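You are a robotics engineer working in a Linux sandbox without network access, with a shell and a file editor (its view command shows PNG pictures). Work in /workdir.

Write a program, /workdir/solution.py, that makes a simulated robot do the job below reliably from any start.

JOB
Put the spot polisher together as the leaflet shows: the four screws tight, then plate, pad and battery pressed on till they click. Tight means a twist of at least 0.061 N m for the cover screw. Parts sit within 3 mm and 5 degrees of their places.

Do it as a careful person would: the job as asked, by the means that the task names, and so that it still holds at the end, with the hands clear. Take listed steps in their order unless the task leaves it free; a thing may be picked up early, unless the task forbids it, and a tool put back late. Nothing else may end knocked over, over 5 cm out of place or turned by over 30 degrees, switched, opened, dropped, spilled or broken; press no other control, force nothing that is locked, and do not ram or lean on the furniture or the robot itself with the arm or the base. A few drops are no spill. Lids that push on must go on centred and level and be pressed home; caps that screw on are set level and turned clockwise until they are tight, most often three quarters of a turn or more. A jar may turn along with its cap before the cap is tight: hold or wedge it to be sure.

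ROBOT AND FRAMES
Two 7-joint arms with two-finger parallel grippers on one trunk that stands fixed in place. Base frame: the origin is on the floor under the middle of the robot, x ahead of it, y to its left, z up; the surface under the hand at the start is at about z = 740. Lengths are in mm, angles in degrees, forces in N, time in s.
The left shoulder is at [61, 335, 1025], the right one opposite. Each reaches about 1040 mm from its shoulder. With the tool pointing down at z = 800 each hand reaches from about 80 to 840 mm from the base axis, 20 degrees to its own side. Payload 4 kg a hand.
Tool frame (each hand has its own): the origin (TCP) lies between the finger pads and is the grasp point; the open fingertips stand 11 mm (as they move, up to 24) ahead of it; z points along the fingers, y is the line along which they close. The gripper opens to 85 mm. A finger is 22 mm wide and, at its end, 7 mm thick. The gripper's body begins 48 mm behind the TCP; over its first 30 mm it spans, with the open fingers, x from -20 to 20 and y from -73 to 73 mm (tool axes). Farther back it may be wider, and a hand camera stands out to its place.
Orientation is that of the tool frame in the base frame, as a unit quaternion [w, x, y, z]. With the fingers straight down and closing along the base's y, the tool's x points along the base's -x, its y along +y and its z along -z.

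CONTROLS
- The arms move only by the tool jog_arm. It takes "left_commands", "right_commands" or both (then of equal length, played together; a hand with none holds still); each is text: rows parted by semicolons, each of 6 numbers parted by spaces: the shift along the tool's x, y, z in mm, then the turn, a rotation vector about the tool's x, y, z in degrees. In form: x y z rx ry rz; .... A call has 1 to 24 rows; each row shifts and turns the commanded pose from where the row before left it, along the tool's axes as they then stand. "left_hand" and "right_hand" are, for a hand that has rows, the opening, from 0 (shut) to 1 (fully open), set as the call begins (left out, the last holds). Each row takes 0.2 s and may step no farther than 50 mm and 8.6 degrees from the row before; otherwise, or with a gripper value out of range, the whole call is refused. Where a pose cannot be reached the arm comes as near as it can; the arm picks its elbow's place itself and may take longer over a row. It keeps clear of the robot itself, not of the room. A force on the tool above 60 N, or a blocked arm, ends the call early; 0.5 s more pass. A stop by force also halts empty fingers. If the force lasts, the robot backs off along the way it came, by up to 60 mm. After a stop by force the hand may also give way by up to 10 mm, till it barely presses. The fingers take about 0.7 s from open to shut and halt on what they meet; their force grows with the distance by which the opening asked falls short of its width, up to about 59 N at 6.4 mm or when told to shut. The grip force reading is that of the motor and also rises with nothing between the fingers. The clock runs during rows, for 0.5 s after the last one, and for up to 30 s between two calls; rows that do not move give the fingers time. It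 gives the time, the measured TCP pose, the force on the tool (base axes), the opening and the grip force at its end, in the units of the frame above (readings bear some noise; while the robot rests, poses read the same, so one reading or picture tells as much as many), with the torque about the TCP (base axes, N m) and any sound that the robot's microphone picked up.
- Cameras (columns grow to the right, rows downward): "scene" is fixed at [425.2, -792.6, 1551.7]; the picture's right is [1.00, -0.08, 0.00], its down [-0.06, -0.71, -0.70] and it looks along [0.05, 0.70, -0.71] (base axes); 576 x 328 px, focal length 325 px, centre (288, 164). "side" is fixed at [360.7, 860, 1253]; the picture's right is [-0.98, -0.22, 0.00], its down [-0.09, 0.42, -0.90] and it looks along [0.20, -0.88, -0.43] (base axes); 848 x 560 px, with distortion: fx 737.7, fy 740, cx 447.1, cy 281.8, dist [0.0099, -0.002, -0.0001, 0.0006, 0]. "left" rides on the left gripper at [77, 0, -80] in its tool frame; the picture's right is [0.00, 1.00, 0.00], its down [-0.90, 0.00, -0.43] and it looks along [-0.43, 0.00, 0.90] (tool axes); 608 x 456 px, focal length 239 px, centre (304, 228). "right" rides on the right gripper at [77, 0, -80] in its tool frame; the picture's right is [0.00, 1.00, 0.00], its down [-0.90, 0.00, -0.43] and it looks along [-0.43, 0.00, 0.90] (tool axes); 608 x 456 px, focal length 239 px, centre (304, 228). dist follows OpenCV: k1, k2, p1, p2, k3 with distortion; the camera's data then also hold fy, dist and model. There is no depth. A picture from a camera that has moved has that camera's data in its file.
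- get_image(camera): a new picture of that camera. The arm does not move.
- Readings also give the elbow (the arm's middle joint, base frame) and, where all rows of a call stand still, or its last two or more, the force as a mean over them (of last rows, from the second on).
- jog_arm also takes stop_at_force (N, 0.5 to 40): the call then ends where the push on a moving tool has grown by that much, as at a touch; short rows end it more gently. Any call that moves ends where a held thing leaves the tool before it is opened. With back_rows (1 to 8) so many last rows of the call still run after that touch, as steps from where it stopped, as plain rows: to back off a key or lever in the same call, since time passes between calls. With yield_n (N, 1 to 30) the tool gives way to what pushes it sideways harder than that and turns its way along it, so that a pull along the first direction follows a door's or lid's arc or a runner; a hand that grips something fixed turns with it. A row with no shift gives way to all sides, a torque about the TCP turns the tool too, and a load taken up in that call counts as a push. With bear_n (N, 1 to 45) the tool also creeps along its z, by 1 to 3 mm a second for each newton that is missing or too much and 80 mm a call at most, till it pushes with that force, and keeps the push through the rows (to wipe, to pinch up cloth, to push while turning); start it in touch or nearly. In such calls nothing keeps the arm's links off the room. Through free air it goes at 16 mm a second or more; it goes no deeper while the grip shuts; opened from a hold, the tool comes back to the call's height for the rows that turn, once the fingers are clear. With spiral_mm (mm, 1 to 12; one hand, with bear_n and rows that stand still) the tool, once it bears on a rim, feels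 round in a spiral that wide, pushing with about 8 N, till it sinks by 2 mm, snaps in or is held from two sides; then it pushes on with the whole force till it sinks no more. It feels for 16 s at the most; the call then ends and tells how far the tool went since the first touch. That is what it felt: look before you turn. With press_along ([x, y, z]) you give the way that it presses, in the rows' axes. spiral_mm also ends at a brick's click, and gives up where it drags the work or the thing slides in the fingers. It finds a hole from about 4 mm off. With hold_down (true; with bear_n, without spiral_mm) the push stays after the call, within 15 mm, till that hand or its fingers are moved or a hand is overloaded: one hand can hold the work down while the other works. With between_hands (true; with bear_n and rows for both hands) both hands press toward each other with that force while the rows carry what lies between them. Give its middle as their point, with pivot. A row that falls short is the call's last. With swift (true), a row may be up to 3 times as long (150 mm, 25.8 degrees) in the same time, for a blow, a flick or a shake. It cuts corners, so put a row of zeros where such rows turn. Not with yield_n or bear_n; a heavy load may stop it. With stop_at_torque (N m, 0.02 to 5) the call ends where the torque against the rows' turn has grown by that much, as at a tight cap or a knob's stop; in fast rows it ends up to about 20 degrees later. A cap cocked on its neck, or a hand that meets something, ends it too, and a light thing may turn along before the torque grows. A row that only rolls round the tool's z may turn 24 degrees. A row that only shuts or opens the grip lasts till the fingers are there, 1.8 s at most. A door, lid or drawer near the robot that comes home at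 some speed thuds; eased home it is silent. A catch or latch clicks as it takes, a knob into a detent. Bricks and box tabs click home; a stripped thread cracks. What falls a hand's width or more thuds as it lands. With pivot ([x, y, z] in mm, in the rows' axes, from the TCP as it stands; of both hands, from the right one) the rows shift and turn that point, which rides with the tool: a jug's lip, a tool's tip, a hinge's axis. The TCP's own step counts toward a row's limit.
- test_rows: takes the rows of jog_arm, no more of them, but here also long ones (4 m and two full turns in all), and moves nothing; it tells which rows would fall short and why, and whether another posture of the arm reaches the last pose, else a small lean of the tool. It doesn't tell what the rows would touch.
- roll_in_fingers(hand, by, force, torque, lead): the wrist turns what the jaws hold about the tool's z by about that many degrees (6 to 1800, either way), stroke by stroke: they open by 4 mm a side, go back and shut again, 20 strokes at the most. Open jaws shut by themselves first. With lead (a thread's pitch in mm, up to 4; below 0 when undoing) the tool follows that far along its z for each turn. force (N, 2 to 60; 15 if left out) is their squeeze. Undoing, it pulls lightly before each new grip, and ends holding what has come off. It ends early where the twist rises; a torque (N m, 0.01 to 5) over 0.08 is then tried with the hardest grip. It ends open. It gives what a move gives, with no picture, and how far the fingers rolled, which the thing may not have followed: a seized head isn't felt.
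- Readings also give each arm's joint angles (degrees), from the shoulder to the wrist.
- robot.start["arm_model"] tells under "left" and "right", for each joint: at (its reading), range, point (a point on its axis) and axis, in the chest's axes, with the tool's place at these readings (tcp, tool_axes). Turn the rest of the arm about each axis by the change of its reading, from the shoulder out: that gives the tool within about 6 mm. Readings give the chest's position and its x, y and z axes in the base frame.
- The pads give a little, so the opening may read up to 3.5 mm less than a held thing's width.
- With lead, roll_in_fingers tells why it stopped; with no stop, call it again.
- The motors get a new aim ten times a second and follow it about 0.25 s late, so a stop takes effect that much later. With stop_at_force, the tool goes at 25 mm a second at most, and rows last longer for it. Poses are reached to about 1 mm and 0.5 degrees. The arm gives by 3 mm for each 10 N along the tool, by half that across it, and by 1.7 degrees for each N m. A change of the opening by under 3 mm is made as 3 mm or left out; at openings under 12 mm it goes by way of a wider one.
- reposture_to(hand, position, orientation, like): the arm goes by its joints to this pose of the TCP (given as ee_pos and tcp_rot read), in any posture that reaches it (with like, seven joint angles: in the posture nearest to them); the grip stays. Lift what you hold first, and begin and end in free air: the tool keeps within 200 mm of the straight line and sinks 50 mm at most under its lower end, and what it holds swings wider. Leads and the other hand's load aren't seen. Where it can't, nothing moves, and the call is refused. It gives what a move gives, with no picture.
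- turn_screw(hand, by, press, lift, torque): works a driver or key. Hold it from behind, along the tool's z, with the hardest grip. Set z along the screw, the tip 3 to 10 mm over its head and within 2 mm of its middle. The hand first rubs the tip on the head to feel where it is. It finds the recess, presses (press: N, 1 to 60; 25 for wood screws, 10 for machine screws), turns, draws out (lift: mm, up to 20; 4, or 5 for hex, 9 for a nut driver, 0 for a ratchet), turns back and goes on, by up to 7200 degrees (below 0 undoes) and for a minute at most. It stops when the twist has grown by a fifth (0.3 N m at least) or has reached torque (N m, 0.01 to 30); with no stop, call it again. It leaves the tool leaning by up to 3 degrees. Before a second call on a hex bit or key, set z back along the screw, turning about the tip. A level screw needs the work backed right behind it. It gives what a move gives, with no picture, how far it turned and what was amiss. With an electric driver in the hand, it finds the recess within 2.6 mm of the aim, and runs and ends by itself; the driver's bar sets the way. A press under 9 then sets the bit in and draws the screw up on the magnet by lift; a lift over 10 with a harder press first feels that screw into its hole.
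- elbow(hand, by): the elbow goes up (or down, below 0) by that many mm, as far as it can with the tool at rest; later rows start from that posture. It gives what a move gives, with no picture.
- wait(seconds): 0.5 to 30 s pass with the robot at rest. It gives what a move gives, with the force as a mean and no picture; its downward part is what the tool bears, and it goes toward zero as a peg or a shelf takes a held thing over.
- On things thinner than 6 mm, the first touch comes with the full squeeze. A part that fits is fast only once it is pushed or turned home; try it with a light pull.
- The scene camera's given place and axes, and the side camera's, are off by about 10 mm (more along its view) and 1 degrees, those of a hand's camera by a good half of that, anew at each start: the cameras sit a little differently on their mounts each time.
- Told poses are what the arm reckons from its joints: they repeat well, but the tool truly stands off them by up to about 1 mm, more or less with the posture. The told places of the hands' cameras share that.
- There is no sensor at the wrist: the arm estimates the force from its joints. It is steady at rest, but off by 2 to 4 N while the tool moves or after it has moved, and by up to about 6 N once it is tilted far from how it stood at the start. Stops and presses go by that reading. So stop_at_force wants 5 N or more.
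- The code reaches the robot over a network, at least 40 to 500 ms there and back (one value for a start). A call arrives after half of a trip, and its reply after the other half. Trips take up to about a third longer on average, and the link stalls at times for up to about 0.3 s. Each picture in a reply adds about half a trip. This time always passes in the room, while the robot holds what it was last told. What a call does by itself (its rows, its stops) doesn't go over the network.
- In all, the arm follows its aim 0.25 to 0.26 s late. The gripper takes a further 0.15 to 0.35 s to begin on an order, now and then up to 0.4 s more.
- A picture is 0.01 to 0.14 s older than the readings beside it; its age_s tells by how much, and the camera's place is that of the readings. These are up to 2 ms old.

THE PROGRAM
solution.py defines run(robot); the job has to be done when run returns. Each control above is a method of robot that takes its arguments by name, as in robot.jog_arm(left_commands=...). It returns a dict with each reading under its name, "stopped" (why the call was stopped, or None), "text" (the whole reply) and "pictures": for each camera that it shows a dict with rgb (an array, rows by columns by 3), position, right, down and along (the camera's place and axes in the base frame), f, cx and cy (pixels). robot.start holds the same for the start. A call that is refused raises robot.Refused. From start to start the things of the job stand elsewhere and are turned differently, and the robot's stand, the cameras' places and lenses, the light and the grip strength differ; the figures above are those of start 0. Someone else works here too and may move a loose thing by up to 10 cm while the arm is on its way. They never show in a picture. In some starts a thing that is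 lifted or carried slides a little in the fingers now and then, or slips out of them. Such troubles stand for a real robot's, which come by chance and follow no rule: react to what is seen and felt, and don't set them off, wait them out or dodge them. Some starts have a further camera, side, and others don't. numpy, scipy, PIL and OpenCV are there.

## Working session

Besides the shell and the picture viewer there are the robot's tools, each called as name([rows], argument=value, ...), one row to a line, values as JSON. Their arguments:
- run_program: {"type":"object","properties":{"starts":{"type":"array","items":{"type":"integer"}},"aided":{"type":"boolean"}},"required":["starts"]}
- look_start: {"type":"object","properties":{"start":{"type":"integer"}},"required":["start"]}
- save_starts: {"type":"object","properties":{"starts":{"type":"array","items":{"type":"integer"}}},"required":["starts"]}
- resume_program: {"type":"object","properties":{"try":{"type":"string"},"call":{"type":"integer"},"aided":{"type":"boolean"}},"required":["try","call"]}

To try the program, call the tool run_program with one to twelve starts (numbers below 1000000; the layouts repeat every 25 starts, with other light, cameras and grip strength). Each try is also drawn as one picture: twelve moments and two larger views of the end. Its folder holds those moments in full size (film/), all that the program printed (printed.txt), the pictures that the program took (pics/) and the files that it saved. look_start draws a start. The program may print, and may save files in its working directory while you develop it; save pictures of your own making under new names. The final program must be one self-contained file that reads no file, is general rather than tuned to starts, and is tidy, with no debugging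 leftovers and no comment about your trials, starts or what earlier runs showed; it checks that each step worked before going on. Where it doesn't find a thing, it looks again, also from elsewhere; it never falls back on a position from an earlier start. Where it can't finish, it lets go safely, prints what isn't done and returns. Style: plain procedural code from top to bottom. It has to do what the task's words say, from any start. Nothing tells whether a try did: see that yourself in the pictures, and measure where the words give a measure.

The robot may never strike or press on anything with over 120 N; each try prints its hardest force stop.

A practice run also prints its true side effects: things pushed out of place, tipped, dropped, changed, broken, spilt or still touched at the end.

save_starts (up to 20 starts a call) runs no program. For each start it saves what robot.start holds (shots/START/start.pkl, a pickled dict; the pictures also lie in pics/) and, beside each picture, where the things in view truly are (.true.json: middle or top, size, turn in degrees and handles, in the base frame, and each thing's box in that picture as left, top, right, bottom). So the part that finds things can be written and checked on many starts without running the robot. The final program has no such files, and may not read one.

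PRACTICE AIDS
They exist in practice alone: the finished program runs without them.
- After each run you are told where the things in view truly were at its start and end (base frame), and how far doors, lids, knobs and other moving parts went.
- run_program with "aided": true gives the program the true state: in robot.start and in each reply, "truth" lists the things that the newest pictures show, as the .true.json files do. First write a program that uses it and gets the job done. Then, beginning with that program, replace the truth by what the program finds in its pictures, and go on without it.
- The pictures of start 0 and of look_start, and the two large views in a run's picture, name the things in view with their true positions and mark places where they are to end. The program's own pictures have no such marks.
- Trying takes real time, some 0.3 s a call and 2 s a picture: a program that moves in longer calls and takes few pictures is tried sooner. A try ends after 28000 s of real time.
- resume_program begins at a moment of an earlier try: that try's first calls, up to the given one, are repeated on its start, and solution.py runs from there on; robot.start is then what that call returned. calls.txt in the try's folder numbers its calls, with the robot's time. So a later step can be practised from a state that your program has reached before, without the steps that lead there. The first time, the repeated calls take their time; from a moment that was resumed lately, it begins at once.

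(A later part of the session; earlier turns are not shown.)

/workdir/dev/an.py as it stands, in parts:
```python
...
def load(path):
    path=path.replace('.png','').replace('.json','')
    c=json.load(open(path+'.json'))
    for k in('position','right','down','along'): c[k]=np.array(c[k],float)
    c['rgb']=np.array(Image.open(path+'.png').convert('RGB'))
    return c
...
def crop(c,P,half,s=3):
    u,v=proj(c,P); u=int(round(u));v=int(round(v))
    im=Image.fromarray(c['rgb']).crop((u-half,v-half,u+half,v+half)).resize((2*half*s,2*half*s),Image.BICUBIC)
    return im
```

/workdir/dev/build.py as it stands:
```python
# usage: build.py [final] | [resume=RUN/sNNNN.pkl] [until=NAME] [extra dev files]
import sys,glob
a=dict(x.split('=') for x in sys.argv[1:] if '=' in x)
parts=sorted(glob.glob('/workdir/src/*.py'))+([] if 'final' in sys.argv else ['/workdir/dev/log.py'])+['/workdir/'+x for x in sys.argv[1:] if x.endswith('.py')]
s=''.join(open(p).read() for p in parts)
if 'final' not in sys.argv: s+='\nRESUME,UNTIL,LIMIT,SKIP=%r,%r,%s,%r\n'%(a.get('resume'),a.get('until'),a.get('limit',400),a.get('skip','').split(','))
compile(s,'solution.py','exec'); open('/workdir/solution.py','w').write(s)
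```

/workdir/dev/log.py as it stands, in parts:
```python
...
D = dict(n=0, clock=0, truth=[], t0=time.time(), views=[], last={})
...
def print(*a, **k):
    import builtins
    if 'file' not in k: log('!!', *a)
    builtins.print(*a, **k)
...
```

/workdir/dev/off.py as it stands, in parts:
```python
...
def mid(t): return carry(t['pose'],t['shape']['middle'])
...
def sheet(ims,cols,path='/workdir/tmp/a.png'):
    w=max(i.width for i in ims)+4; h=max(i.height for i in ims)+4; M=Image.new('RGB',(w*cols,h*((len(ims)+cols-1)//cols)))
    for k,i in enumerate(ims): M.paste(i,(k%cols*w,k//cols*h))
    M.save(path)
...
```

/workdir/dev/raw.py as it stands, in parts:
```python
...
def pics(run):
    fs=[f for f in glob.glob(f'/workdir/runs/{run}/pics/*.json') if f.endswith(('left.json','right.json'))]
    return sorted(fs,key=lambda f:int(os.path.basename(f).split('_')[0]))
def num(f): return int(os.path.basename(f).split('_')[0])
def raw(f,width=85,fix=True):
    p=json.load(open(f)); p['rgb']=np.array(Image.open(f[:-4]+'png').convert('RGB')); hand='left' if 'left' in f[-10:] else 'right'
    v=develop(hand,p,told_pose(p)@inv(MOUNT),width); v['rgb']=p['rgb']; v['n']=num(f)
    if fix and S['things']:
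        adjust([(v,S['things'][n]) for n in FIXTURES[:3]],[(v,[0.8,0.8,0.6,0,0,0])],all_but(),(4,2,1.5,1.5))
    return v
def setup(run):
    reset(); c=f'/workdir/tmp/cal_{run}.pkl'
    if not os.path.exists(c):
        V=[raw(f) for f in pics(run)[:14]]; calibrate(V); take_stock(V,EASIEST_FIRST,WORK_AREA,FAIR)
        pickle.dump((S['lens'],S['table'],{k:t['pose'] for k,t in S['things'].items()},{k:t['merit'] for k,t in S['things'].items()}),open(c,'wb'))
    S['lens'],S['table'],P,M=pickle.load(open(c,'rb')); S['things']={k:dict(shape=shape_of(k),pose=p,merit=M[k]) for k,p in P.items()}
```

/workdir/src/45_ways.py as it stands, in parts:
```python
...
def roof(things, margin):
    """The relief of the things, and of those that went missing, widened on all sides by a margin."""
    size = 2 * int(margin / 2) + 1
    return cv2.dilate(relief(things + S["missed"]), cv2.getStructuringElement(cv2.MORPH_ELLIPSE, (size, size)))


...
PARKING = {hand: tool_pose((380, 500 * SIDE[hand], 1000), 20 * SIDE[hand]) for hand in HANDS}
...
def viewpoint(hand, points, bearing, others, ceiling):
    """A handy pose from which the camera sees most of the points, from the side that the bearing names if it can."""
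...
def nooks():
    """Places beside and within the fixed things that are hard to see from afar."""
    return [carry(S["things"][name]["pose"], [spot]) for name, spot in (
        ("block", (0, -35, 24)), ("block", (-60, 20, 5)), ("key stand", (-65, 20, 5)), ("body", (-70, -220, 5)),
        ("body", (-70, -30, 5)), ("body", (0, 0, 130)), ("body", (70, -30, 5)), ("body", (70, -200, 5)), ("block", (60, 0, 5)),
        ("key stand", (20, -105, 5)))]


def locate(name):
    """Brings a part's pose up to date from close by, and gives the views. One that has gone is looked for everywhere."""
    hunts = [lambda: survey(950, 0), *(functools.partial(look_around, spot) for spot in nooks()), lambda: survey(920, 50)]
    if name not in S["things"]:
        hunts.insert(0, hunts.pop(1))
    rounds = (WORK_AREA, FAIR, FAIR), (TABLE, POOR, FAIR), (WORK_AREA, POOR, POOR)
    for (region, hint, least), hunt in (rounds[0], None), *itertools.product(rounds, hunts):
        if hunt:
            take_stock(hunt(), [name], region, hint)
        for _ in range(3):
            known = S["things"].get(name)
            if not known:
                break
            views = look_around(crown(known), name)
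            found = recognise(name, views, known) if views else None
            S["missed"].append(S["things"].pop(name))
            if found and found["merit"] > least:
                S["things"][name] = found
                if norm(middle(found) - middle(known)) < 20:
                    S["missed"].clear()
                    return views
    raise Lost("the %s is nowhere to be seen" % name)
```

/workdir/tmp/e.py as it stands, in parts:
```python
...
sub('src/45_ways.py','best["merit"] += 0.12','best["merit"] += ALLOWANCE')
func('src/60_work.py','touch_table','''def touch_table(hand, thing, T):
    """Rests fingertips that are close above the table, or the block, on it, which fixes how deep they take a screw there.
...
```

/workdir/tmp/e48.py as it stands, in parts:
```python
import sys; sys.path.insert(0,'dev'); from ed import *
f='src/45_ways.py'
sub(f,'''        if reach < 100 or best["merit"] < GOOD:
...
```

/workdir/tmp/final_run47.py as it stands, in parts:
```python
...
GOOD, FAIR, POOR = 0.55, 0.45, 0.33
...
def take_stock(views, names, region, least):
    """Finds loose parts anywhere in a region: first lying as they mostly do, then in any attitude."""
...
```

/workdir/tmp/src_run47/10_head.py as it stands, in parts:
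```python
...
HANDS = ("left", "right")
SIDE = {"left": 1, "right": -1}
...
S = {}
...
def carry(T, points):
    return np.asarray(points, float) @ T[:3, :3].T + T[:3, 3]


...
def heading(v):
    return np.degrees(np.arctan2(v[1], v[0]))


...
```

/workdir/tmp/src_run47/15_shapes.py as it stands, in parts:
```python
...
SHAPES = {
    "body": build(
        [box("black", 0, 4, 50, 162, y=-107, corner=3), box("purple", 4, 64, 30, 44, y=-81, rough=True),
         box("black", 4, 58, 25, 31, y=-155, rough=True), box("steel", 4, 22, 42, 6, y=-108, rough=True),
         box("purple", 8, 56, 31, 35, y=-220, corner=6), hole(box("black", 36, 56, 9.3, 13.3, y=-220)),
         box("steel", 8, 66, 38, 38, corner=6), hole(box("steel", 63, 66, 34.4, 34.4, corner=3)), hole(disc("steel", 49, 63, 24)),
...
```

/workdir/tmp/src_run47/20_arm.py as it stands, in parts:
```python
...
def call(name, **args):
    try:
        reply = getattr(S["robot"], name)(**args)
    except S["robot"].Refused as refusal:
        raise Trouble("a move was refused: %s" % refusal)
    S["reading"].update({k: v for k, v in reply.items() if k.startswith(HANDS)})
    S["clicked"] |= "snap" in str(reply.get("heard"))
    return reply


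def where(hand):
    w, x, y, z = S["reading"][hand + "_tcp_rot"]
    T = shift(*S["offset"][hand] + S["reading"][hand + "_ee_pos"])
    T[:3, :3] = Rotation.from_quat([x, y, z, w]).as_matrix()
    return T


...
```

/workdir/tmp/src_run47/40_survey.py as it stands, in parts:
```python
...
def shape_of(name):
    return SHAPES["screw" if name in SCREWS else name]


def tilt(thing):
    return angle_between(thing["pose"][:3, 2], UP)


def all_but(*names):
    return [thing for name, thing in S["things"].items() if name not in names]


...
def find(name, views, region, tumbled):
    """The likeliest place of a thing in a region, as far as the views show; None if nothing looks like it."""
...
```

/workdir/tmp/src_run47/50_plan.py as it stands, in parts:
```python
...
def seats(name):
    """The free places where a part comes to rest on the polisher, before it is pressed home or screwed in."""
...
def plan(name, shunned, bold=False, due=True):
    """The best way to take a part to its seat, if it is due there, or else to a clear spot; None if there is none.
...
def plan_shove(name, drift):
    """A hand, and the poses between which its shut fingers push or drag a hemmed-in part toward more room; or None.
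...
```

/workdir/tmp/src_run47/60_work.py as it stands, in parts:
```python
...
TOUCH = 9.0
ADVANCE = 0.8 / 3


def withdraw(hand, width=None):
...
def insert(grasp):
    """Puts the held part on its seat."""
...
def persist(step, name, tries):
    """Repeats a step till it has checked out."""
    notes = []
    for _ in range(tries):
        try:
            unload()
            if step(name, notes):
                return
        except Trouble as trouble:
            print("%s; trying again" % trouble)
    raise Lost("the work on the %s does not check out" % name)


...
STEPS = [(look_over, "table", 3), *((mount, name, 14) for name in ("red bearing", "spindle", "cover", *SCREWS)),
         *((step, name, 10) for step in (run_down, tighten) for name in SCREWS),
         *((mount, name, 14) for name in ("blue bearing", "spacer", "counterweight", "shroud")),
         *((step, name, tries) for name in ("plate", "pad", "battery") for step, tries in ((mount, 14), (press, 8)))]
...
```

```bash
cd /workdir; cat dev/log.py; cat runs/047_start9908/printed.txt | head -40
```

```text
# ================================================================ development logging
import pickle, os, time, traceback
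np.set_printoptions(precision=1, suppress=True, linewidth=200)
D = dict(n=0, clock=0, truth=[], t0=time.time(), views=[], last={})
TRUE = {'red bearing': 'small red bearing', 'spindle': 'spindle gear', 'cover': 'gear cover', 'blue bearing': 'large blue bearing', 'spacer': 'spindle spacer',
        'counterweight': 'brass counterweight', 'shroud': 'head shroud', 'plate': 'backing plate', 'pad': 'spot pad', 'battery': 'slim battery pack'}
def log(*a): print('%4d %4.0f %4.0f' % (D['n'], D['clock'], time.time() - D['t0']), *a, file=open('log.txt', 'a'))
class Proxy:
    def __init__(self, robot): self.robot, self.start, self.Refused = robot, robot.start, robot.Refused
    def __getattr__(self, name):
        def f(**args):
            r = getattr(self.robot, name)(**args); D['n'] += 1; D['clock'] = r.get('clock', D['clock']); D['last'] = r
            if name == 'get_image' and D['clock'] > D.get('deadline', 1e9): D['deadline'] = 1e9; raise Lost('dev timeout')
            if r.get('truth') is not None and name == 'get_image': D['truth'] = r['truth']
            if name == 'jog_arm':
                h = 'left' if 'left_commands' in args else 'right'; rows = np.array([x.split() for x in args[h + '_commands'].split(';')], float)
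                print(D['n'], h, len(rows), rows.sum(0), {k: v for k, v in args.items() if 'commands' not in k}, 'aim0', S['aim'][h][:3, 3], '->', S['offset'][h] + r[h + '_ee_pos'], 'F', r[h + '_force'], 'w', r[h + '_grip_width'], r[h + '_grip_force'],
                      'J', np.round(r[h + '_joint angles']), (r['stopped'] or '')[:70], file=open('jogs.txt', 'a'))
            if name == 'reposture_to': log('      REPOSTURE', args['hand'], r['stopped'])
            if r.get('heard'): log('      heard', r['heard'])
            if r.get('stopped') and 'stop_at_force' not in args: log('      STOP', r['stopped'][:150])
            if 'out of reach' in r['text']: log('      REACH')
            if 'spiral_mm' in args: log('      spiral:', [l for l in r['text'].split('\n') if not l.startswith(('left', 'right', 'chest', 'clock', 'truth'))][:3])
            return r
        return f
def box_middle(thing):
    p = carry(thing['pose'], thing['shape']['skin']); return (p.min(0) + p.max(0)) / 2
def versus(name, thing):
    c = box_middle(thing); T = [t for t in D['truth'] if t['name'] == TRUE.get(name, 'cover screw')]
    s = '%s tilt %.1f hd %.0f yaw %.1f' % (c, tilt(thing), heading(thing['pose'][:3, 2]), heading(thing['pose'][:3, 0]))
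    if T:
        t = min(T, key=lambda t: norm(np.array(t['centre']) - c)); s += ' | err %s true tilt %s yaw %s' % (c - t['centre'], t['tilt'], t['yaw'])
    return s
def after(fn):
    def deco(hook):
        old = globals()[fn]
        def new(*a, **k):
            t = time.time(); r = old(*a, **k); D['dt'] = time.time() - t; hook(r, *a, **k); return r
        new.__name__ = fn; globals()[fn] = new
        for i, s in enumerate(STEPS):
            if s[0] is old: STEPS[i] = (new, *s[1:])
    return deco
def state():
    return dict({k: S[k] for k in ('table', 'clicked', 'held', 'busy', 'offset', 'lens', 'aim', 'reading')},
                things={k: t['pose'] for k, t in S['things'].items()}, call=D['n'])
@after('look')
def _(v, hand): pickle.dump(dict(state(), hand=hand, width=v['width'], pose=v['pose'], tool=v['tool'], f=v['f'], centre=v['centre'], truth=D['truth']), open('v%04d.pkl' % D['n'], 'wb'))
@after('take_stock')
def _(r, views, names, regions, least=0):
    log('stock', 'table %.1f' % S['table'], 'H', S['things']['body']['pose'][:3, 3], 'missing', [n for n in names if n not in S['things']],
        ' '.join('%.2f' % S['things'][n]['merit'] for n in names if n in S['things']), '%.0fs' % D['dt'])
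@after('recognise')
def _(r, name, views, known): log('  seen', name, '%d views' % len(views), r and 'merit %.2f %s' % (r['merit'], versus(name, r)), '%.0fs' % D['dt'])
@after('seated')
def _(r, name): r and log('  SEATED', name)
@after('plan')
def _(p, name, shunned, *a, **k):
    if not p: return log('  no plan')
    x = S['things'][name]; G = p['hold']; c = carry(inv(G), [0, 0, 20.5] if name in SCREWS else x['shape']['middle'])
    log('  plan', name, '%s%s w%.0f pitch%.0f lean%.0f x%.1f d%.1f o%.0f/%.0f c%.1f' % (p['hand'], '' if p['final'] else ' CLAMP' if 'rough' in p else ' STAGE', p['width'], np.degrees(np.arctan2(G[2, 0], -G[2, 2])),
        angle_between((x['pose'] @ G)[:3, 2], -UP), c[0], tip_reach(p['width']) - c[2], p['opening'], p['release'], p['cost']), p['goal'][:3, 3], '%.0fs' % D['dt'])
@after('shove')
def _(r, hand, a, b): log('  shoved', hand, a[:3, 3], b[:3, 3], S['aim'][hand][:3, 3])
@after('merit')
def _(r, *a): D['merit'] = r
@after('take')
def _(r, g): log('  took merit %.2f' % D['merit'], 'w', opening(g['hand']), 'g', S['reading'][g['hand'] + '_grip_force'], 'short', (inv(g['hold']) @ S['held']['hold'])[:3, 3], 'offset', S['offset'][g['hand']])
_check_hold = check_hold
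def check_hold():
    old = S['held']['hold']
    try: _check_hold()
    finally:
        h = S['held']; d = inv(h['hold']) @ old; x = dict(shape=shape_of(h['name']), pose=S['aim'][h['hand']] @ inv(h['hold'])); m = carry(inv(old), x['shape']['middle'])
        log('  hold', 'slid', carry(d, m) - m, rotvec(d), 'w', opening(h['hand']), 'g', S['reading'][h['hand'] + '_grip_force'], 'offset', S['offset'][h['hand']], versus(h['name'], x))
@after('lower')
def _(r, goal, rise, further):
    h = S['held']['hand']; log('  lower from %.0f high %.1f' % (rise, r), (where(h) - goal @ S['held']['hold'])[:2, 3], 'F', D['last'][h + '_force'], (D['last']['stopped'] or '')[:50])
@after('touch_table')
def _(r, hand, x, T): log('  touch planned %.1f' % (T - x['pose'] @ r)[2, 3], 'found', (where(hand) - x['pose'] @ r)[:3, 3], 'F', D['last'][hand + '_force'], 'offset', S['offset'][hand])
@after('peck')
def _(r, goal, rise): log('  pecked', r)
@after('move')
def _(r, hand, targets, stride=45, *a, **k):
    if stride == 1.5 and k.get('stop_at_force'): log('   peck high %.1f' % (where(hand) - targets[0])[2, 3], targets[0][:3, 3], (where(hand) - targets[0])[:2, 3], 'F', r[hand + '_force'], 'w', opening(hand), 'STOPF' * bool(r['stopped']))
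@after('thread_left')
def _(r, name): log('  thread left %.2f' % r, versus(name, S['things'][name]))
@after('twirl')
def _(r, name, n): log('  twirled', len(r), 'of', n, 'z %.1f' % (S['aim'][min(S['busy'])][2, 3] - BACK_OFF - S['things']['cover']['pose'][2, 3] - tip_reach(8)), 'grips', r and (min(r), max(r)), truth_yaw(name))
@after('wring')
def _(r, name): log('  wrung', truth_yaw(name))
def truth_yaw(name):
    return [t['yaw'] for t in D['truth'] if t['name'] == 'cover screw' and norm((t['centre'] - middle(S['things'][name]))[:2]) < 5]
@after('jog')
def _(r, hand, poses, *a, **k):
    if any(f.name == 'bear_down' for f in traceback.extract_stack()[-4:-2]):
        log('    press aim', S['aim'][hand][:3, 3], 'at', where(hand)[:3, 3], 'F', r.get(hand + '_mean force'))
def print(*a, **k):
    import builtins
    if 'file' not in k: log('!!', *a)
    builtins.print(*a, **k)
_persist = persist
def persist(step, name, tries):
    log('==', step.__name__, name); pickle.dump(dict(state(), left=len(STEPS) - [s[:2] for s in STEPS].index((step, name))), open('s%04d.pkl' % D['n'], 'wb'))
    D['deadline'] = D['clock'] + (LIMIT if D['clock'] else 1e9); _persist(step, name, tries); D['deadline'] = 1e9
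_run, _begin = run, begin
def begin(robot):
    if not RESUME: return _begin(robot)
    d = pickle.load(open('/workdir/runs/' + RESUME, 'rb'))
    S.update(d, missed=[], robot=robot, rng=np.random.default_rng(0), shoulder={h: np.array([61.0, 335.0 * SIDE[h], 1025.0]) for h in HANDS},
             things={k: dict(shape=shape_of(k), pose=p) for k, p in d['things'].items()})
    robot.start = dict(pickle.load(open('/workdir/shots/%d/start.pkl' % (int(RESUME.split('/')[0].split('start')[1]) % 25), 'rb')), **robot.start)
    if any(norm(np.array(robot.start[h + '_ee_pos']) - S['reading'][h + '_ee_pos']) > 3 for h in HANDS):
        S['reading'] = dict(robot.start); S['aim'] = {h: where(h) for h in HANDS}; S['busy'] = set(HANDS)
    D['n'] = d['call']; line = [l for l in open('/workdir/runs/' + RESUME.split('/')[0] + '/log.txt') if ' == ' in l and int(l.split()[0]) == d['call']][-1]
    del STEPS[:['%s %s' % (s[0].__name__, s[1]) for s in STEPS].index(line.split(' == ')[1].strip())]
    if UNTIL: del STEPS[[s[1] for s in STEPS].index(UNTIL):]
def run(robot):
    if UNTIL and not RESUME: del STEPS[[s[1] for s in STEPS].index(UNTIL):]
    if SKIP: STEPS[:] = [s for s in STEPS if s[0].__name__ not in SKIP and s[1].replace(' ', '') not in SKIP]
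    try: _run(Proxy(robot))
    except Exception: log(traceback.format_exc()); raise
the screw 3 slipped out; trying again
the screw 3 is no longer where it was; trying again
there is no way to get at the screw 3; trying again
the fingers did not close on the screw 3 as they should; trying again
there is no way to get at the screw 3; trying again
Stopped: the screw 3 is nowhere to be seen. Not done: mount screw 3, mount screw 4, run down screw 1, run down screw 2, run down screw 3, run down screw 4, tighten screw 1, tighten screw 2, tighten screw 3, tighten screw 4, mount blue bearing, mount spacer, mount counterweight, mount shroud, mount plate, press plate, mount pad, press pad, mount battery, press battery.
```

```bash
cd /workdir; cat > tmp/v2.py <<'EOF'
exec(open('dev/raw.py').read())
run='047_start9908'; setup(run)
F={num(f):f for f in pics(run)}
print({k:(tuple(np.round(mid(t))),round(t['merit'],2)) for k,t in S['things'].items()})
for k in ('screw 1','screw 2','screw 3','red bearing','spindle','cover'): S['things'].pop(k)
name='screw 3'; shape=shape_of(name); others=all_but(name)
V=[raw(F[n]) for n in (266,269,273)]
t=time.time(); x=find(name,V,(np.array([528,-267.]),np.full(2,25.)),False); print(mid(x),x['merit'],heading(x['pose'][:3,2]),tilt(x),time.time()-t)
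S['things'][name]=x
S['aim']=dict(PARKING); S['busy']={'right'}
for bold in False,True:
    t=time.time(); g=plan(name,[],bold); print('plan',bold,g and (g['cost'],g['final'],g['span']),time.time()-t)
p=plan_shove(name,np.zeros(3)); print(p and (p[0],p[1][:3,3],p[2][:3,3],p[1][:3,2]))
S['things'].pop(name)
for spot in nooks():
    hand=HANDS[int(spot[0][1]<0)]
    print(spot[0],[viewpoint(hand,spot,b,all_but(),roof(all_but(),22)) is not None for b in range(0,360,60)])
EOF
python3 tmp/v2.py; ls runs/047_start9908/pics | sed -n '95,135p' | tr '\n' ' '; sed -n '205,240p' runs/047_start9908/calls.txt | tr '\n' ';'
```

```text
{'body': ((np.float64(580.0), np.float64(33.0), np.float64(773.0)), np.float64(0.88)), 'key stand': ((np.float64(580.0), np.float64(-251.0), np.float64(794.0)), np.float64(0.95)), 'block': ((np.float64(710.0), np.float64(-211.0), np.float64(750.0)), np.float64(0.94)), 'leaflet': ((np.float64(896.0), np.float64(27.0), np.float64(875.0)), np.float64(0.96)), 'pad': ((np.float64(457.0), np.float64(-36.0), np.float64(750.0)), np.float64(0.84)), 'shroud': ((np.float64(696.0), np.float64(309.0), np.float64(761.0)), np.float64(0.75)), 'battery': ((np.float64(754.0), np.float64(-392.0), np.float64(768.0)), np.float64(0.74)), 'plate': ((np.float64(681.0), np.float64(-74.0), np.float64(755.0)), np.float64(0.81)), 'counterweight': ((np.float64(387.0), np.float64(70.0), np.float64(746.0)), np.float64(0.77)), 'cover': ((np.float64(600.0), np.float64(338.0), np.float64(750.0)), np.float64(0.75)), 'blue bearing': ((np.float64(389.0), np.float64(8.0), np.float64(747.0)), np.float64(0.76)), 'red bearing': ((np.float64(472.0), np.float64(46.0), np.float64(745.0)), np.float64(0.67)), 'spindle': ((np.float64(664.0), np.float64(27.0), np.float64(776.0)), np.float64(0.63)),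 'spacer': ((np.float64(485.0), np.float64(108.0), np.float64(744.0)), np.float64(0.8)), 'screw 1': ((np.float64(652.0), np.float64(-291.0), np.float64(743.0)), np.float64(0.7)), 'screw 2': ((np.float64(505.0), np.float64(-238.0), np.float64(743.0)), np.float64(0.67)), 'screw 3': ((np.float64(690.0), np.float64(50.0), np.float64(743.0)), np.float64(0.65)), 'screw 4': ((np.float64(635.0), np.float64(-198.0), np.float64(743.0)), np.float64(0.55))}
[ 528.5  -267.67  742.87] 0.49799835640780504 96.4258747620093 83.99999325149109 1.0952823162078857
plan False None 28.121394872665405
plan True None 29.304178714752197
('left', array([ 515.82, -239.69,  765.55]), array([ 515.82, -284.69,  765.55]), array([ 0.34, -0.  , -0.94]))
[ 710.02 -245.9   763.12] [True, True, True, True, True, True]
[ 650.09 -190.83  744.12] [True, True, True, True, True, True]
[ 514.89 -230.87  744.2 ] [True, True, True, True, True, True]
[510.39 -80.08 744.75] [True, True, True, True, True, True]
[510.51 109.92 744.75] [True, True, True, True, True, True]
[580.53 139.88 869.75] [True, True, True, True, True, True]
[650.51 109.84 744.75] [True, True, True, True, True, True]
[650.41 -60.16 744.75] [True, True, True, True, True, True]
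[ 770.06 -210.98  744.12] [True, True, True, True, True, True]
[ 599.83 -355.91  744.2 ] [True, True, True, True, True, True]
1039_left.json 1039_left.png 1041_left.json 1041_left.png 1043_left.json 1043_left.png 1046_right.json 1046_right.png 1048_right.json 1048_right.png 104_left.json 104_left.png 1050_right.json 1050_right.png 1052_right.json 1052_right.png 1054_right.json 1054_right.png 1056_right.json 1056_right.png 1059_left.json 1059_left.png 1061_left.json 1061_left.png 1063_left.json 1063_left.png 1065_left.json 1065_left.png 1067_left.json 1067_left.png 1069_left.json 1069_left.png 1072_right.json 1072_right.png 1074_right.json 1074_right.png 1076_right.json 1076_right.png 1078_right.json 1078_right.png 107_left.json 205 475.9 s jog_arm;206 480.4 s jog_arm;207 480.5 s get_image;208 481.9 s jog_arm;209 484.7 s jog_arm;210 484.8 s get_image;211 486.2 s jog_arm;212 489.6 s jog_arm;213 489.7 s get_image;214 493.1 s jog_arm;215 493.2 s get_image;216 494.3 s jog_arm;217 497.6 s jog_arm;218 497.7 s get_image;219 502.3 s jog_arm;220 502.4 s get_image;221 535.9 s jog_arm;222 542.3 s jog_arm;223 542.4 s get_image;224 544.6 s jog_arm;225 547.0 s jog_arm;226 548.8 s jog_arm;227 554.3 s jog_arm;228 555.1 s jog_arm;229 558.4 s jog_arm;230 558.5 s get_image;231 559.9 s jog_arm;232 562.3 s jog_arm;233 562.4 s get_image;234 563.6 s jog_arm;235 567.4 s jog_arm;236 567.5 s get_image;237 574.2 s jog_arm;238 577.4 s jog_arm;239 577.5 s get_image;240 580.4 s jog_arm;
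```

```bash
cd /workdir; cat > tmp/x_9908.py <<'EOF'

def begin(robot):
    S.clear()
    S.update(robot=robot, reading=dict(robot.start), rng=np.random.default_rng(0), missed=[], held=None, clicked=False, busy=set(HANDS),
             offset={hand: np.zeros(3) for hand in HANDS}, shoulder={hand: np.array([61.0, 335.0 * SIDE[hand], 1025.0]) for hand in HANDS})
    robot.start = dict(pickle.load(open('/workdir/shots/8/start.pkl', 'rb')), **robot.start)
    S['aim'] = {hand: where(hand) for hand in HANDS}
    S['lens'], S['table'], P, M = pickle.load(open('/workdir/tmp/cal_047_start9908.pkl', 'rb'))
    S['things'] = {k: dict(shape=shape_of(k), pose=p, merit=M[k]) for k, p in P.items()}
    for n in 'red bearing', 'spindle', 'cover', 'screw 1', 'screw 2':
        S['things'][n].update(pose=seats(n)[0], placed=True)
    S['things'].pop('screw 3')
    D['clock'] = 1
    STEPS[:] = [(mount, 'screw 3', 14)]
EOF
python3 - <<'EOF'
import sys; sys.path.insert(0,'/workdir/dev')
exec(open('/workdir/dev/raw.py').read())
run='047_start9908'; setup(run)
F={num(f):f for f in pics(run)}
print(sorted(k for k in F if k<275)[-30:])
B=S['things']['body']['pose']; print(SHAPES['screw']['places'])
ims=[]
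for n in (276,278,280,282,284,286):
    v=raw(F[n]); ims.append(crop(v,carry(B,(0,0,70)),70,2.5))
sheet(ims,3)
EOF
```

```text
[154, 162, 164, 166, 169, 171, 174, 177, 189, 192, 195, 200, 207, 214, 216, 219, 223, 226, 229, 232, 241, 244, 247, 249, 253, 255, 259, 266, 269, 273]
[(27, 27), (-27, 27), (-27, -27), (27, -27)]
```

View /workdir/tmp/a.png

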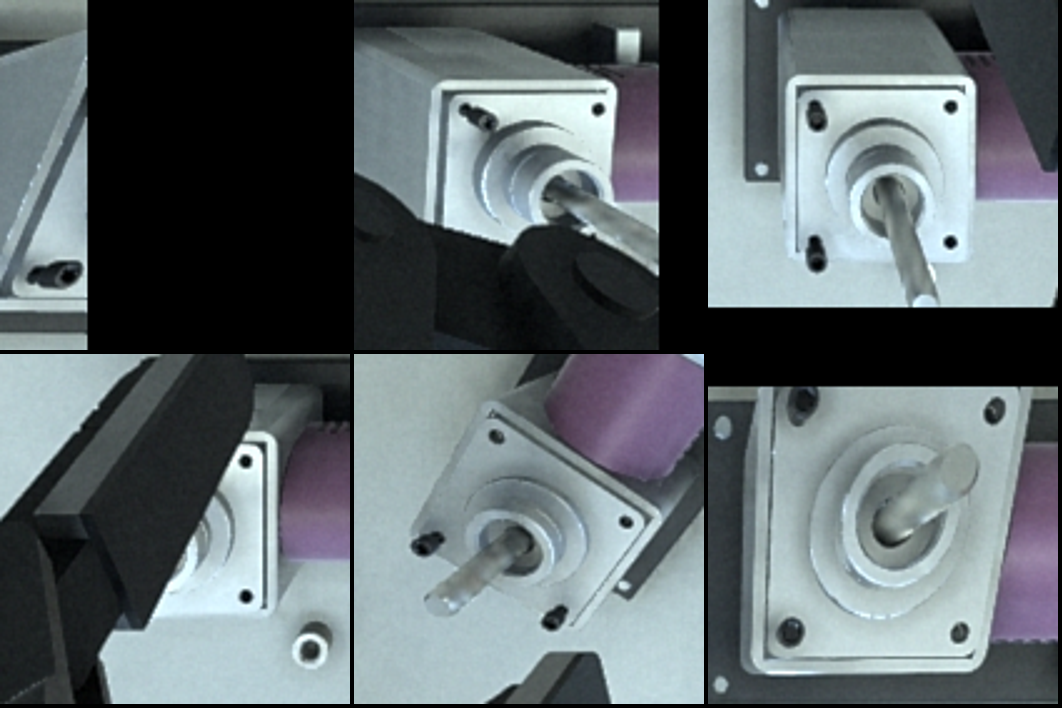

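```bash
cd /workdir; python3 dev/build.py limit=1300 tmp/x_9908.py
```

```text
(no output)
```

resume_program(try="047_start9908", call=273, aided=true)

```text
start 9908: the program ran to its end; ended at 1128 s after 198 calls; force stops 0; side effects: none; picture: runs/048_start9908/film.png
truly, at the start (base frame, mm): small red bearing middle [471.0, 46.0, 746.0], turned 76.0 degrees; spindle gear middle [664.0, 28.0, 776.0], turned 29.0 degrees; gear cover middle [599.0, 338.0, 751.0], turned 70.0 degrees; large blue bearing middle [389.0, 7.0, 747.0], turned -158.0 degrees; spindle spacer middle [485.0, 108.0, 744.0], turned 14.0 degrees; brass counterweight middle [387.0, 70.0, 746.0], turned -108.0 degrees; head shroud middle [696.0, 309.0, 761.0], turned 9.0 degrees; cover screw middle [505.0, -238.0, 743.0], turned -15.0 degrees; cover screw middle [690.0, 50.0, 743.0], turned -13.0 degrees; cover screw middle [635.0, -197.0, 743.0], turned 49.0 degrees; cover screw middle [652.0, -291.0, 743.0], turned -23.0 degrees; backing plate middle [681.0, -73.0, 755.0], turned 56.0 degrees; spot pad middle [457.0, -36.0, 751.0], turned 30.0 degrees; slim battery pack middle [755.0, -392.0, 769.0], turned 28.0 degrees; tee hex key middle [605.0, -295.0, 797.0], turned -90.0 degrees
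truly, at the end (base frame, mm): small red bearing middle [581.0, 140.0, 788.0], turned 78.0 degrees; spindle gear middle [581.0, 140.0, 825.0], turned -56.0 degrees; gear cover middle [580.0, 140.0, 814.0], turned 0.0 degrees; large blue bearing middle [389.0, 7.0, 747.0], turned -158.0 degrees; spindle spacer middle [485.0, 108.0, 744.0], turned 14.0 degrees; brass counterweight middle [387.0, 70.0, 746.0], turned -108.0 degrees; head shroud middle [696.0, 309.0, 761.0], turned 9.0 degrees; cover screw middle [607.0, 113.0, 807.0], turned -43.0 degrees; cover screw middle [607.0, 167.0, 807.0], turned 79.0 degrees; cover screw middle [635.0, -197.0, 743.0], turned 49.0 degrees; cover screw middle [553.0, 167.0, 807.0], turned 165.0 degrees; backing plate middle [681.0, -73.0, 755.0], turned 56.0 degrees; spot pad middle [457.0, -36.0, 751.0], turned 30.0 degrees; slim battery pack middle [755.0, -392.0, 769.0], turned 28.0 degrees; tee hex key middle [604.0, -297.0, 797.0], turned -88.0 degrees
the screw 3 slipped out; trying again
The spot polisher is assembled.
```

```bash
cd /workdir; cut -c1-200 runs/048_start9908/log.txt | head -80
```

```text
   0    1  929 == mount screw 3
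  10  653  956 stock table 739.7 H [580.5 139.9 739.7] missing [] 0.47 4s
  19  668  984   seen screw 3 3 views merit 0.51 [ 624.1 -110.6  746.1] tilt 89.9 hd -99 yaw 171.0 | err [-10.9  86.4   3.1] true tilt 83 yaw 49.0 3s
  28  686 1015   seen screw 3 3 views merit 0.48 [ 528.7 -253.4  762. ] tilt 167.4 hd -125 yaw -12.0 | err [-0.3 13.6 19. ] true tilt 84 yaw 13.0 3s
  37  702 1044   seen screw 3 3 views merit 0.50 [ 527.7 -267.2  743.7] tilt 84.0 hd 96 yaw 94.7 | err [-1.3 -0.2  0.7] true tilt 84 yaw 13.0 4s
  63  748 1129 stock table 739.7 H [580.5 139.9 739.7] missing ['screw 3']  6s
  71  766 1158 stock table 739.7 H [580.5 139.9 739.7] missing ['screw 3']  2s
  80  782 1186 stock table 739.7 H [580.5 139.9 739.7] missing [] 0.51 2s
  89  796 1214   seen screw 3 3 views merit 0.53 [ 527.6 -267.   743.7] tilt 84.0 hd 96 yaw 92.1 | err [-1.4 -0.   0.7] true tilt 84 yaw 13.0 4s
  89  796 1243   no plan
  96  843 1313   shoved left [ 515.8 -239.2  765.5] [ 515.8 -284.2  765.5] [ 515.9 -284.2  795.3]
 106  862 1352   seen screw 3 3 views merit 0.49 [ 527.4 -306.8  743.9] tilt 84.0 hd 95 yaw -42.4 | err [-1.6 -0.8  0.9] true tilt 83 yaw 11.0 4s
 114  877 1382   seen screw 3 3 views merit 0.57 [ 527.5 -306.9  743.6] tilt 84.0 hd 96 yaw 93.4 | err [-1.5 -0.9  0.6] true tilt 83 yaw 11.0 2s
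 114  877 1406   no plan
 120  920 1470   shoved right [ 520.8 -276.6  765.3] [ 520.8 -321.6  765.3] [ 521.2 -321.6  795.5]
 129  935 1492   seen screw 3 3 views merit 0.64 [ 529.9 -345.7  743.6] tilt 84.0 hd 111 yaw 155.4 | err [-1.1 -0.7  0.6] true tilt 84 yaw 23.0 1s
 137  947 1508   seen screw 3 3 views merit 0.71 [ 529.9 -345.2  743.6] tilt 84.0 hd 111 yaw 155.4 | err [-1.1 -0.2  0.6] true tilt 84 yaw 23.0 1s
 137  947 1529   plan screw 3 right CLAMP w6 pitch-84 lean0 x-15.9 d2.7 o13/18 c19.1 [450.4 195.3 742.6] 21s
 141  977 1576   touch planned 0.0 found [-0.1 -0.3  0.1] F [1.1, 0.7, -1.8] offset [-0.1 -0.3 -0.7]
 143  980 1580       STOP stopped in row 4 (right hand): the held thing left the tool; the commanded pose is now the measured one
 143  980 1580 !! the screw 3 slipped out; trying again
 152  994 1604   seen screw 3 3 views merit 0.68 [ 518.9 -349.6  743.6] tilt 84.0 hd 110 yaw 110.2 | err [-1.1 -0.6  0.6] true tilt 84 yaw 13.0 1s
 152  994 1627   plan screw 3 right STAGE w8 pitch80 lean4 x8.5 d3.0 o14/20 c14.7 [449.8 194.3 742.6] 23s
 157 1030 1679   touch planned 0.0 found [0.6 0.5 2.9] F [1.0, 0.3, 6.5] offset [ 0.9 -0.4 -0.5]
 159 1033 1687   took merit 0.70 w 8.0 g 43.6 short [ 0. -0.  0.] offset [ 0.9 -0.4 -0.5]
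 162 1042 1715   lower from 12 high -0.4 [-0.3 -0.5] F [1.4, 1.3, -0.7] 
 174 1066 1751   seen screw 3 3 views merit 0.52 [438.4 200.3 743.4] tilt 84.0 hd 154 yaw 162.5 | err [-0.6  1.3  0.4] true tilt 83 yaw 40.0 3s
 174 1066 1752   plan screw 3 right w8 pitch50 lean34 x8.5 d2.0 o28/20 c9.9 [607.5 112.9 801.7] 1s
 179 1084 1771   touch planned 0.0 found [-0.1 -0.7 -0.1] F [1.3, 2.3, -0.3] offset [ 0.5  0.7 -0.4]
 181 1088 1775   took merit 0.72 w 7.1 g 43.8 short [ 0. -0.  0.] offset [ 0.5  0.7 -0.4]
 183 1093 1787   hold slid [ 0.4 -0.1  0.1] [ 0.   0.1 -0.8] w 7.1 g 43.5 offset [ 1.3  0.4 -0.1] [608.6 112.9 829.9] tilt 0.6 hd -139 yaw -59.5 | err [ 0.6 -0.1  0.9] true tilt 1 yaw -35.0
 185 1096 1794    peck high 0.2 [619.   93.1 829.9] [0.3 0.9] F [0.1, 0.7, -0.5] w 7.1 
 185 1096 1794   pecked True
 196 1118 1823   seen screw 3 3 views merit 0.54 [607.6 112.9 806.5] tilt 0.8 hd -177 yaw -60.0 | err [ 0.6 -0.1 -0.5] true tilt 0 yaw -43.0 3s
 196 1118 1823   SEATED screw 3
 196 1118 1823 !! The spot polisher is assembled.
```

```bash
cd /workdir; cat > tmp/e49.py <<'EOF'
import sys; sys.path.insert(0,'dev'); from ed import *
f='src/45_ways.py'
sub(f,'''    for (region, hint, least), hunt in (rounds[0], None), *itertools.product(rounds, hunts):
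        if hunt:
            take_stock(hunt(), [name], region, hint)
        for _ in range(3):
''','''    faint = S["things"].get(name, {}).get("merit", 1) < FAIR
    for (region, hint, least), hunt in (rounds[2 if faint else 0], None), *itertools.product(rounds, hunts):
        if hunt and S["reading"]["clock"] > S["deadline"]:
            break
        if hunt:
            take_stock(hunt(), [name], region, hint)
        for _ in range(5):
''')
sub('src/20_arm.py','if k.startswith(HANDS)}','if k.startswith((*HANDS, "clock"))}')
f='src/60_work.py'
sub(f,'''    notes = []
    for _ in range(tries):''','''    notes, S["deadline"] = [], S["reading"]["clock"] + PATIENCE
    for _ in range(tries):''')
sub(f,'''ADVANCE = 0.8 / 3
''','''ADVANCE = 0.8 / 3
PATIENCE = 2000.0  # seconds into a step after which a lost part is no longer looked for
''')
EOF
python3 tmp/e49.py; python3 dev/build.py final; diff tmp/final_run47.py solution.py; awk 'length>130' solution.py | wc -l; python3 -c "
import pickle; d=pickle.load(open('shots/8/start.pkl','rb')); print(d['clock'], [k for k in d if 'clock' in k])"; python3 -m pyflakes solution.py 2>&1 | head; grep -n "^def finish" -A12 solution.py | head -20
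```

```text
377c377
<     S["reading"].update({k: v for k, v in reply.items() if k.startswith(HANDS)})
---
>     S["reading"].update({k: v for k, v in reply.items() if k.startswith((*HANDS, "clock"))})
1117c1117,1118
<             if found and found["merit"] > max(best["merit"] + (0.04 if tumbled else 0.01), GOOD * (reach > 100)):
---
>             least = 0 if reach < 100 else np.clip(best["merit"] + 0.1, FAIR, GOOD)
>             if found and found["merit"] > max(best["merit"] + (0.04 if tumbled else 0.01), least):
1142,1143c1143,1145
<         ("block", (0, -35, 24)), ("block", (-60, 20, 5)), ("body", (70, -200, 5)), ("body", (70, -30, 5)), ("body", (0, 0, 130)),
<         ("body", (-70, -30, 5)), ("body", (-70, -220, 5)))]
---
>         ("block", (0, -35, 24)), ("block", (-60, 20, 5)), ("key stand", (-65, 20, 5)), ("body", (-70, -220, 5)),
>         ("body", (-70, -30, 5)), ("body", (0, 0, 130)), ("body", (70, -30, 5)), ("body", (70, -200, 5)), ("block", (60, 0, 5)),
>         ("key stand", (20, -105, 5)))]
1151,1152c1153,1157
<     rounds = (WORK_AREA, FAIR), (TABLE, FAIR), (WORK_AREA, POOR)
<     for (region, least), hunt in (rounds[0], None), *itertools.product(rounds, hunts):
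---
>     rounds = (WORK_AREA, FAIR, FAIR), (TABLE, POOR, FAIR), (WORK_AREA, POOR, POOR)
>     faint = S["things"].get(name, {}).get("merit", 1) < FAIR
>     for (region, hint, least), hunt in (rounds[2 if faint else 0], None), *itertools.product(rounds, hunts):
>         if hunt and S["reading"]["clock"] > S["deadline"]:
>             break
1154,1155c1159,1160
<             take_stock(hunt(), [name], region, least)
<         for _ in range(3):
---
>             take_stock(hunt(), [name], region, hint)
>         for _ in range(5):
1415a1421
> PATIENCE = 2000.0  # seconds into a step after which a lost part is no longer looked for
1795c1801
<     notes = []
---
>     notes, S["deadline"] = [], S["reading"]["clock"] + PATIENCE
0
0.0 ['clock']
python3.13: No module named pyflakes
1831:def finish():
1832-    """Leaves nothing in the fingers and both hands clear of the work."""
1833-    for _ in range(3):
1834-        try:
1835-            unload()
1836-            for hand in HANDS:
1837-                travel(hand, PARKING[hand], 85)
1838-            return
1839-        except (Trouble, Lost) as trouble:
1840-            print(trouble)
1841-
1842-
1843-STEPS = [(look_over, "table", 3), *((mount, name, 14) for name in ("red bearing", "spindle", "cover", *SCREWS)),
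```

```bash
cd /workdir; cp solution.py tmp/final_run49.py; rm -rf tmp/src_run49; cp -r src tmp/src_run49
```

```text
(no output)
```

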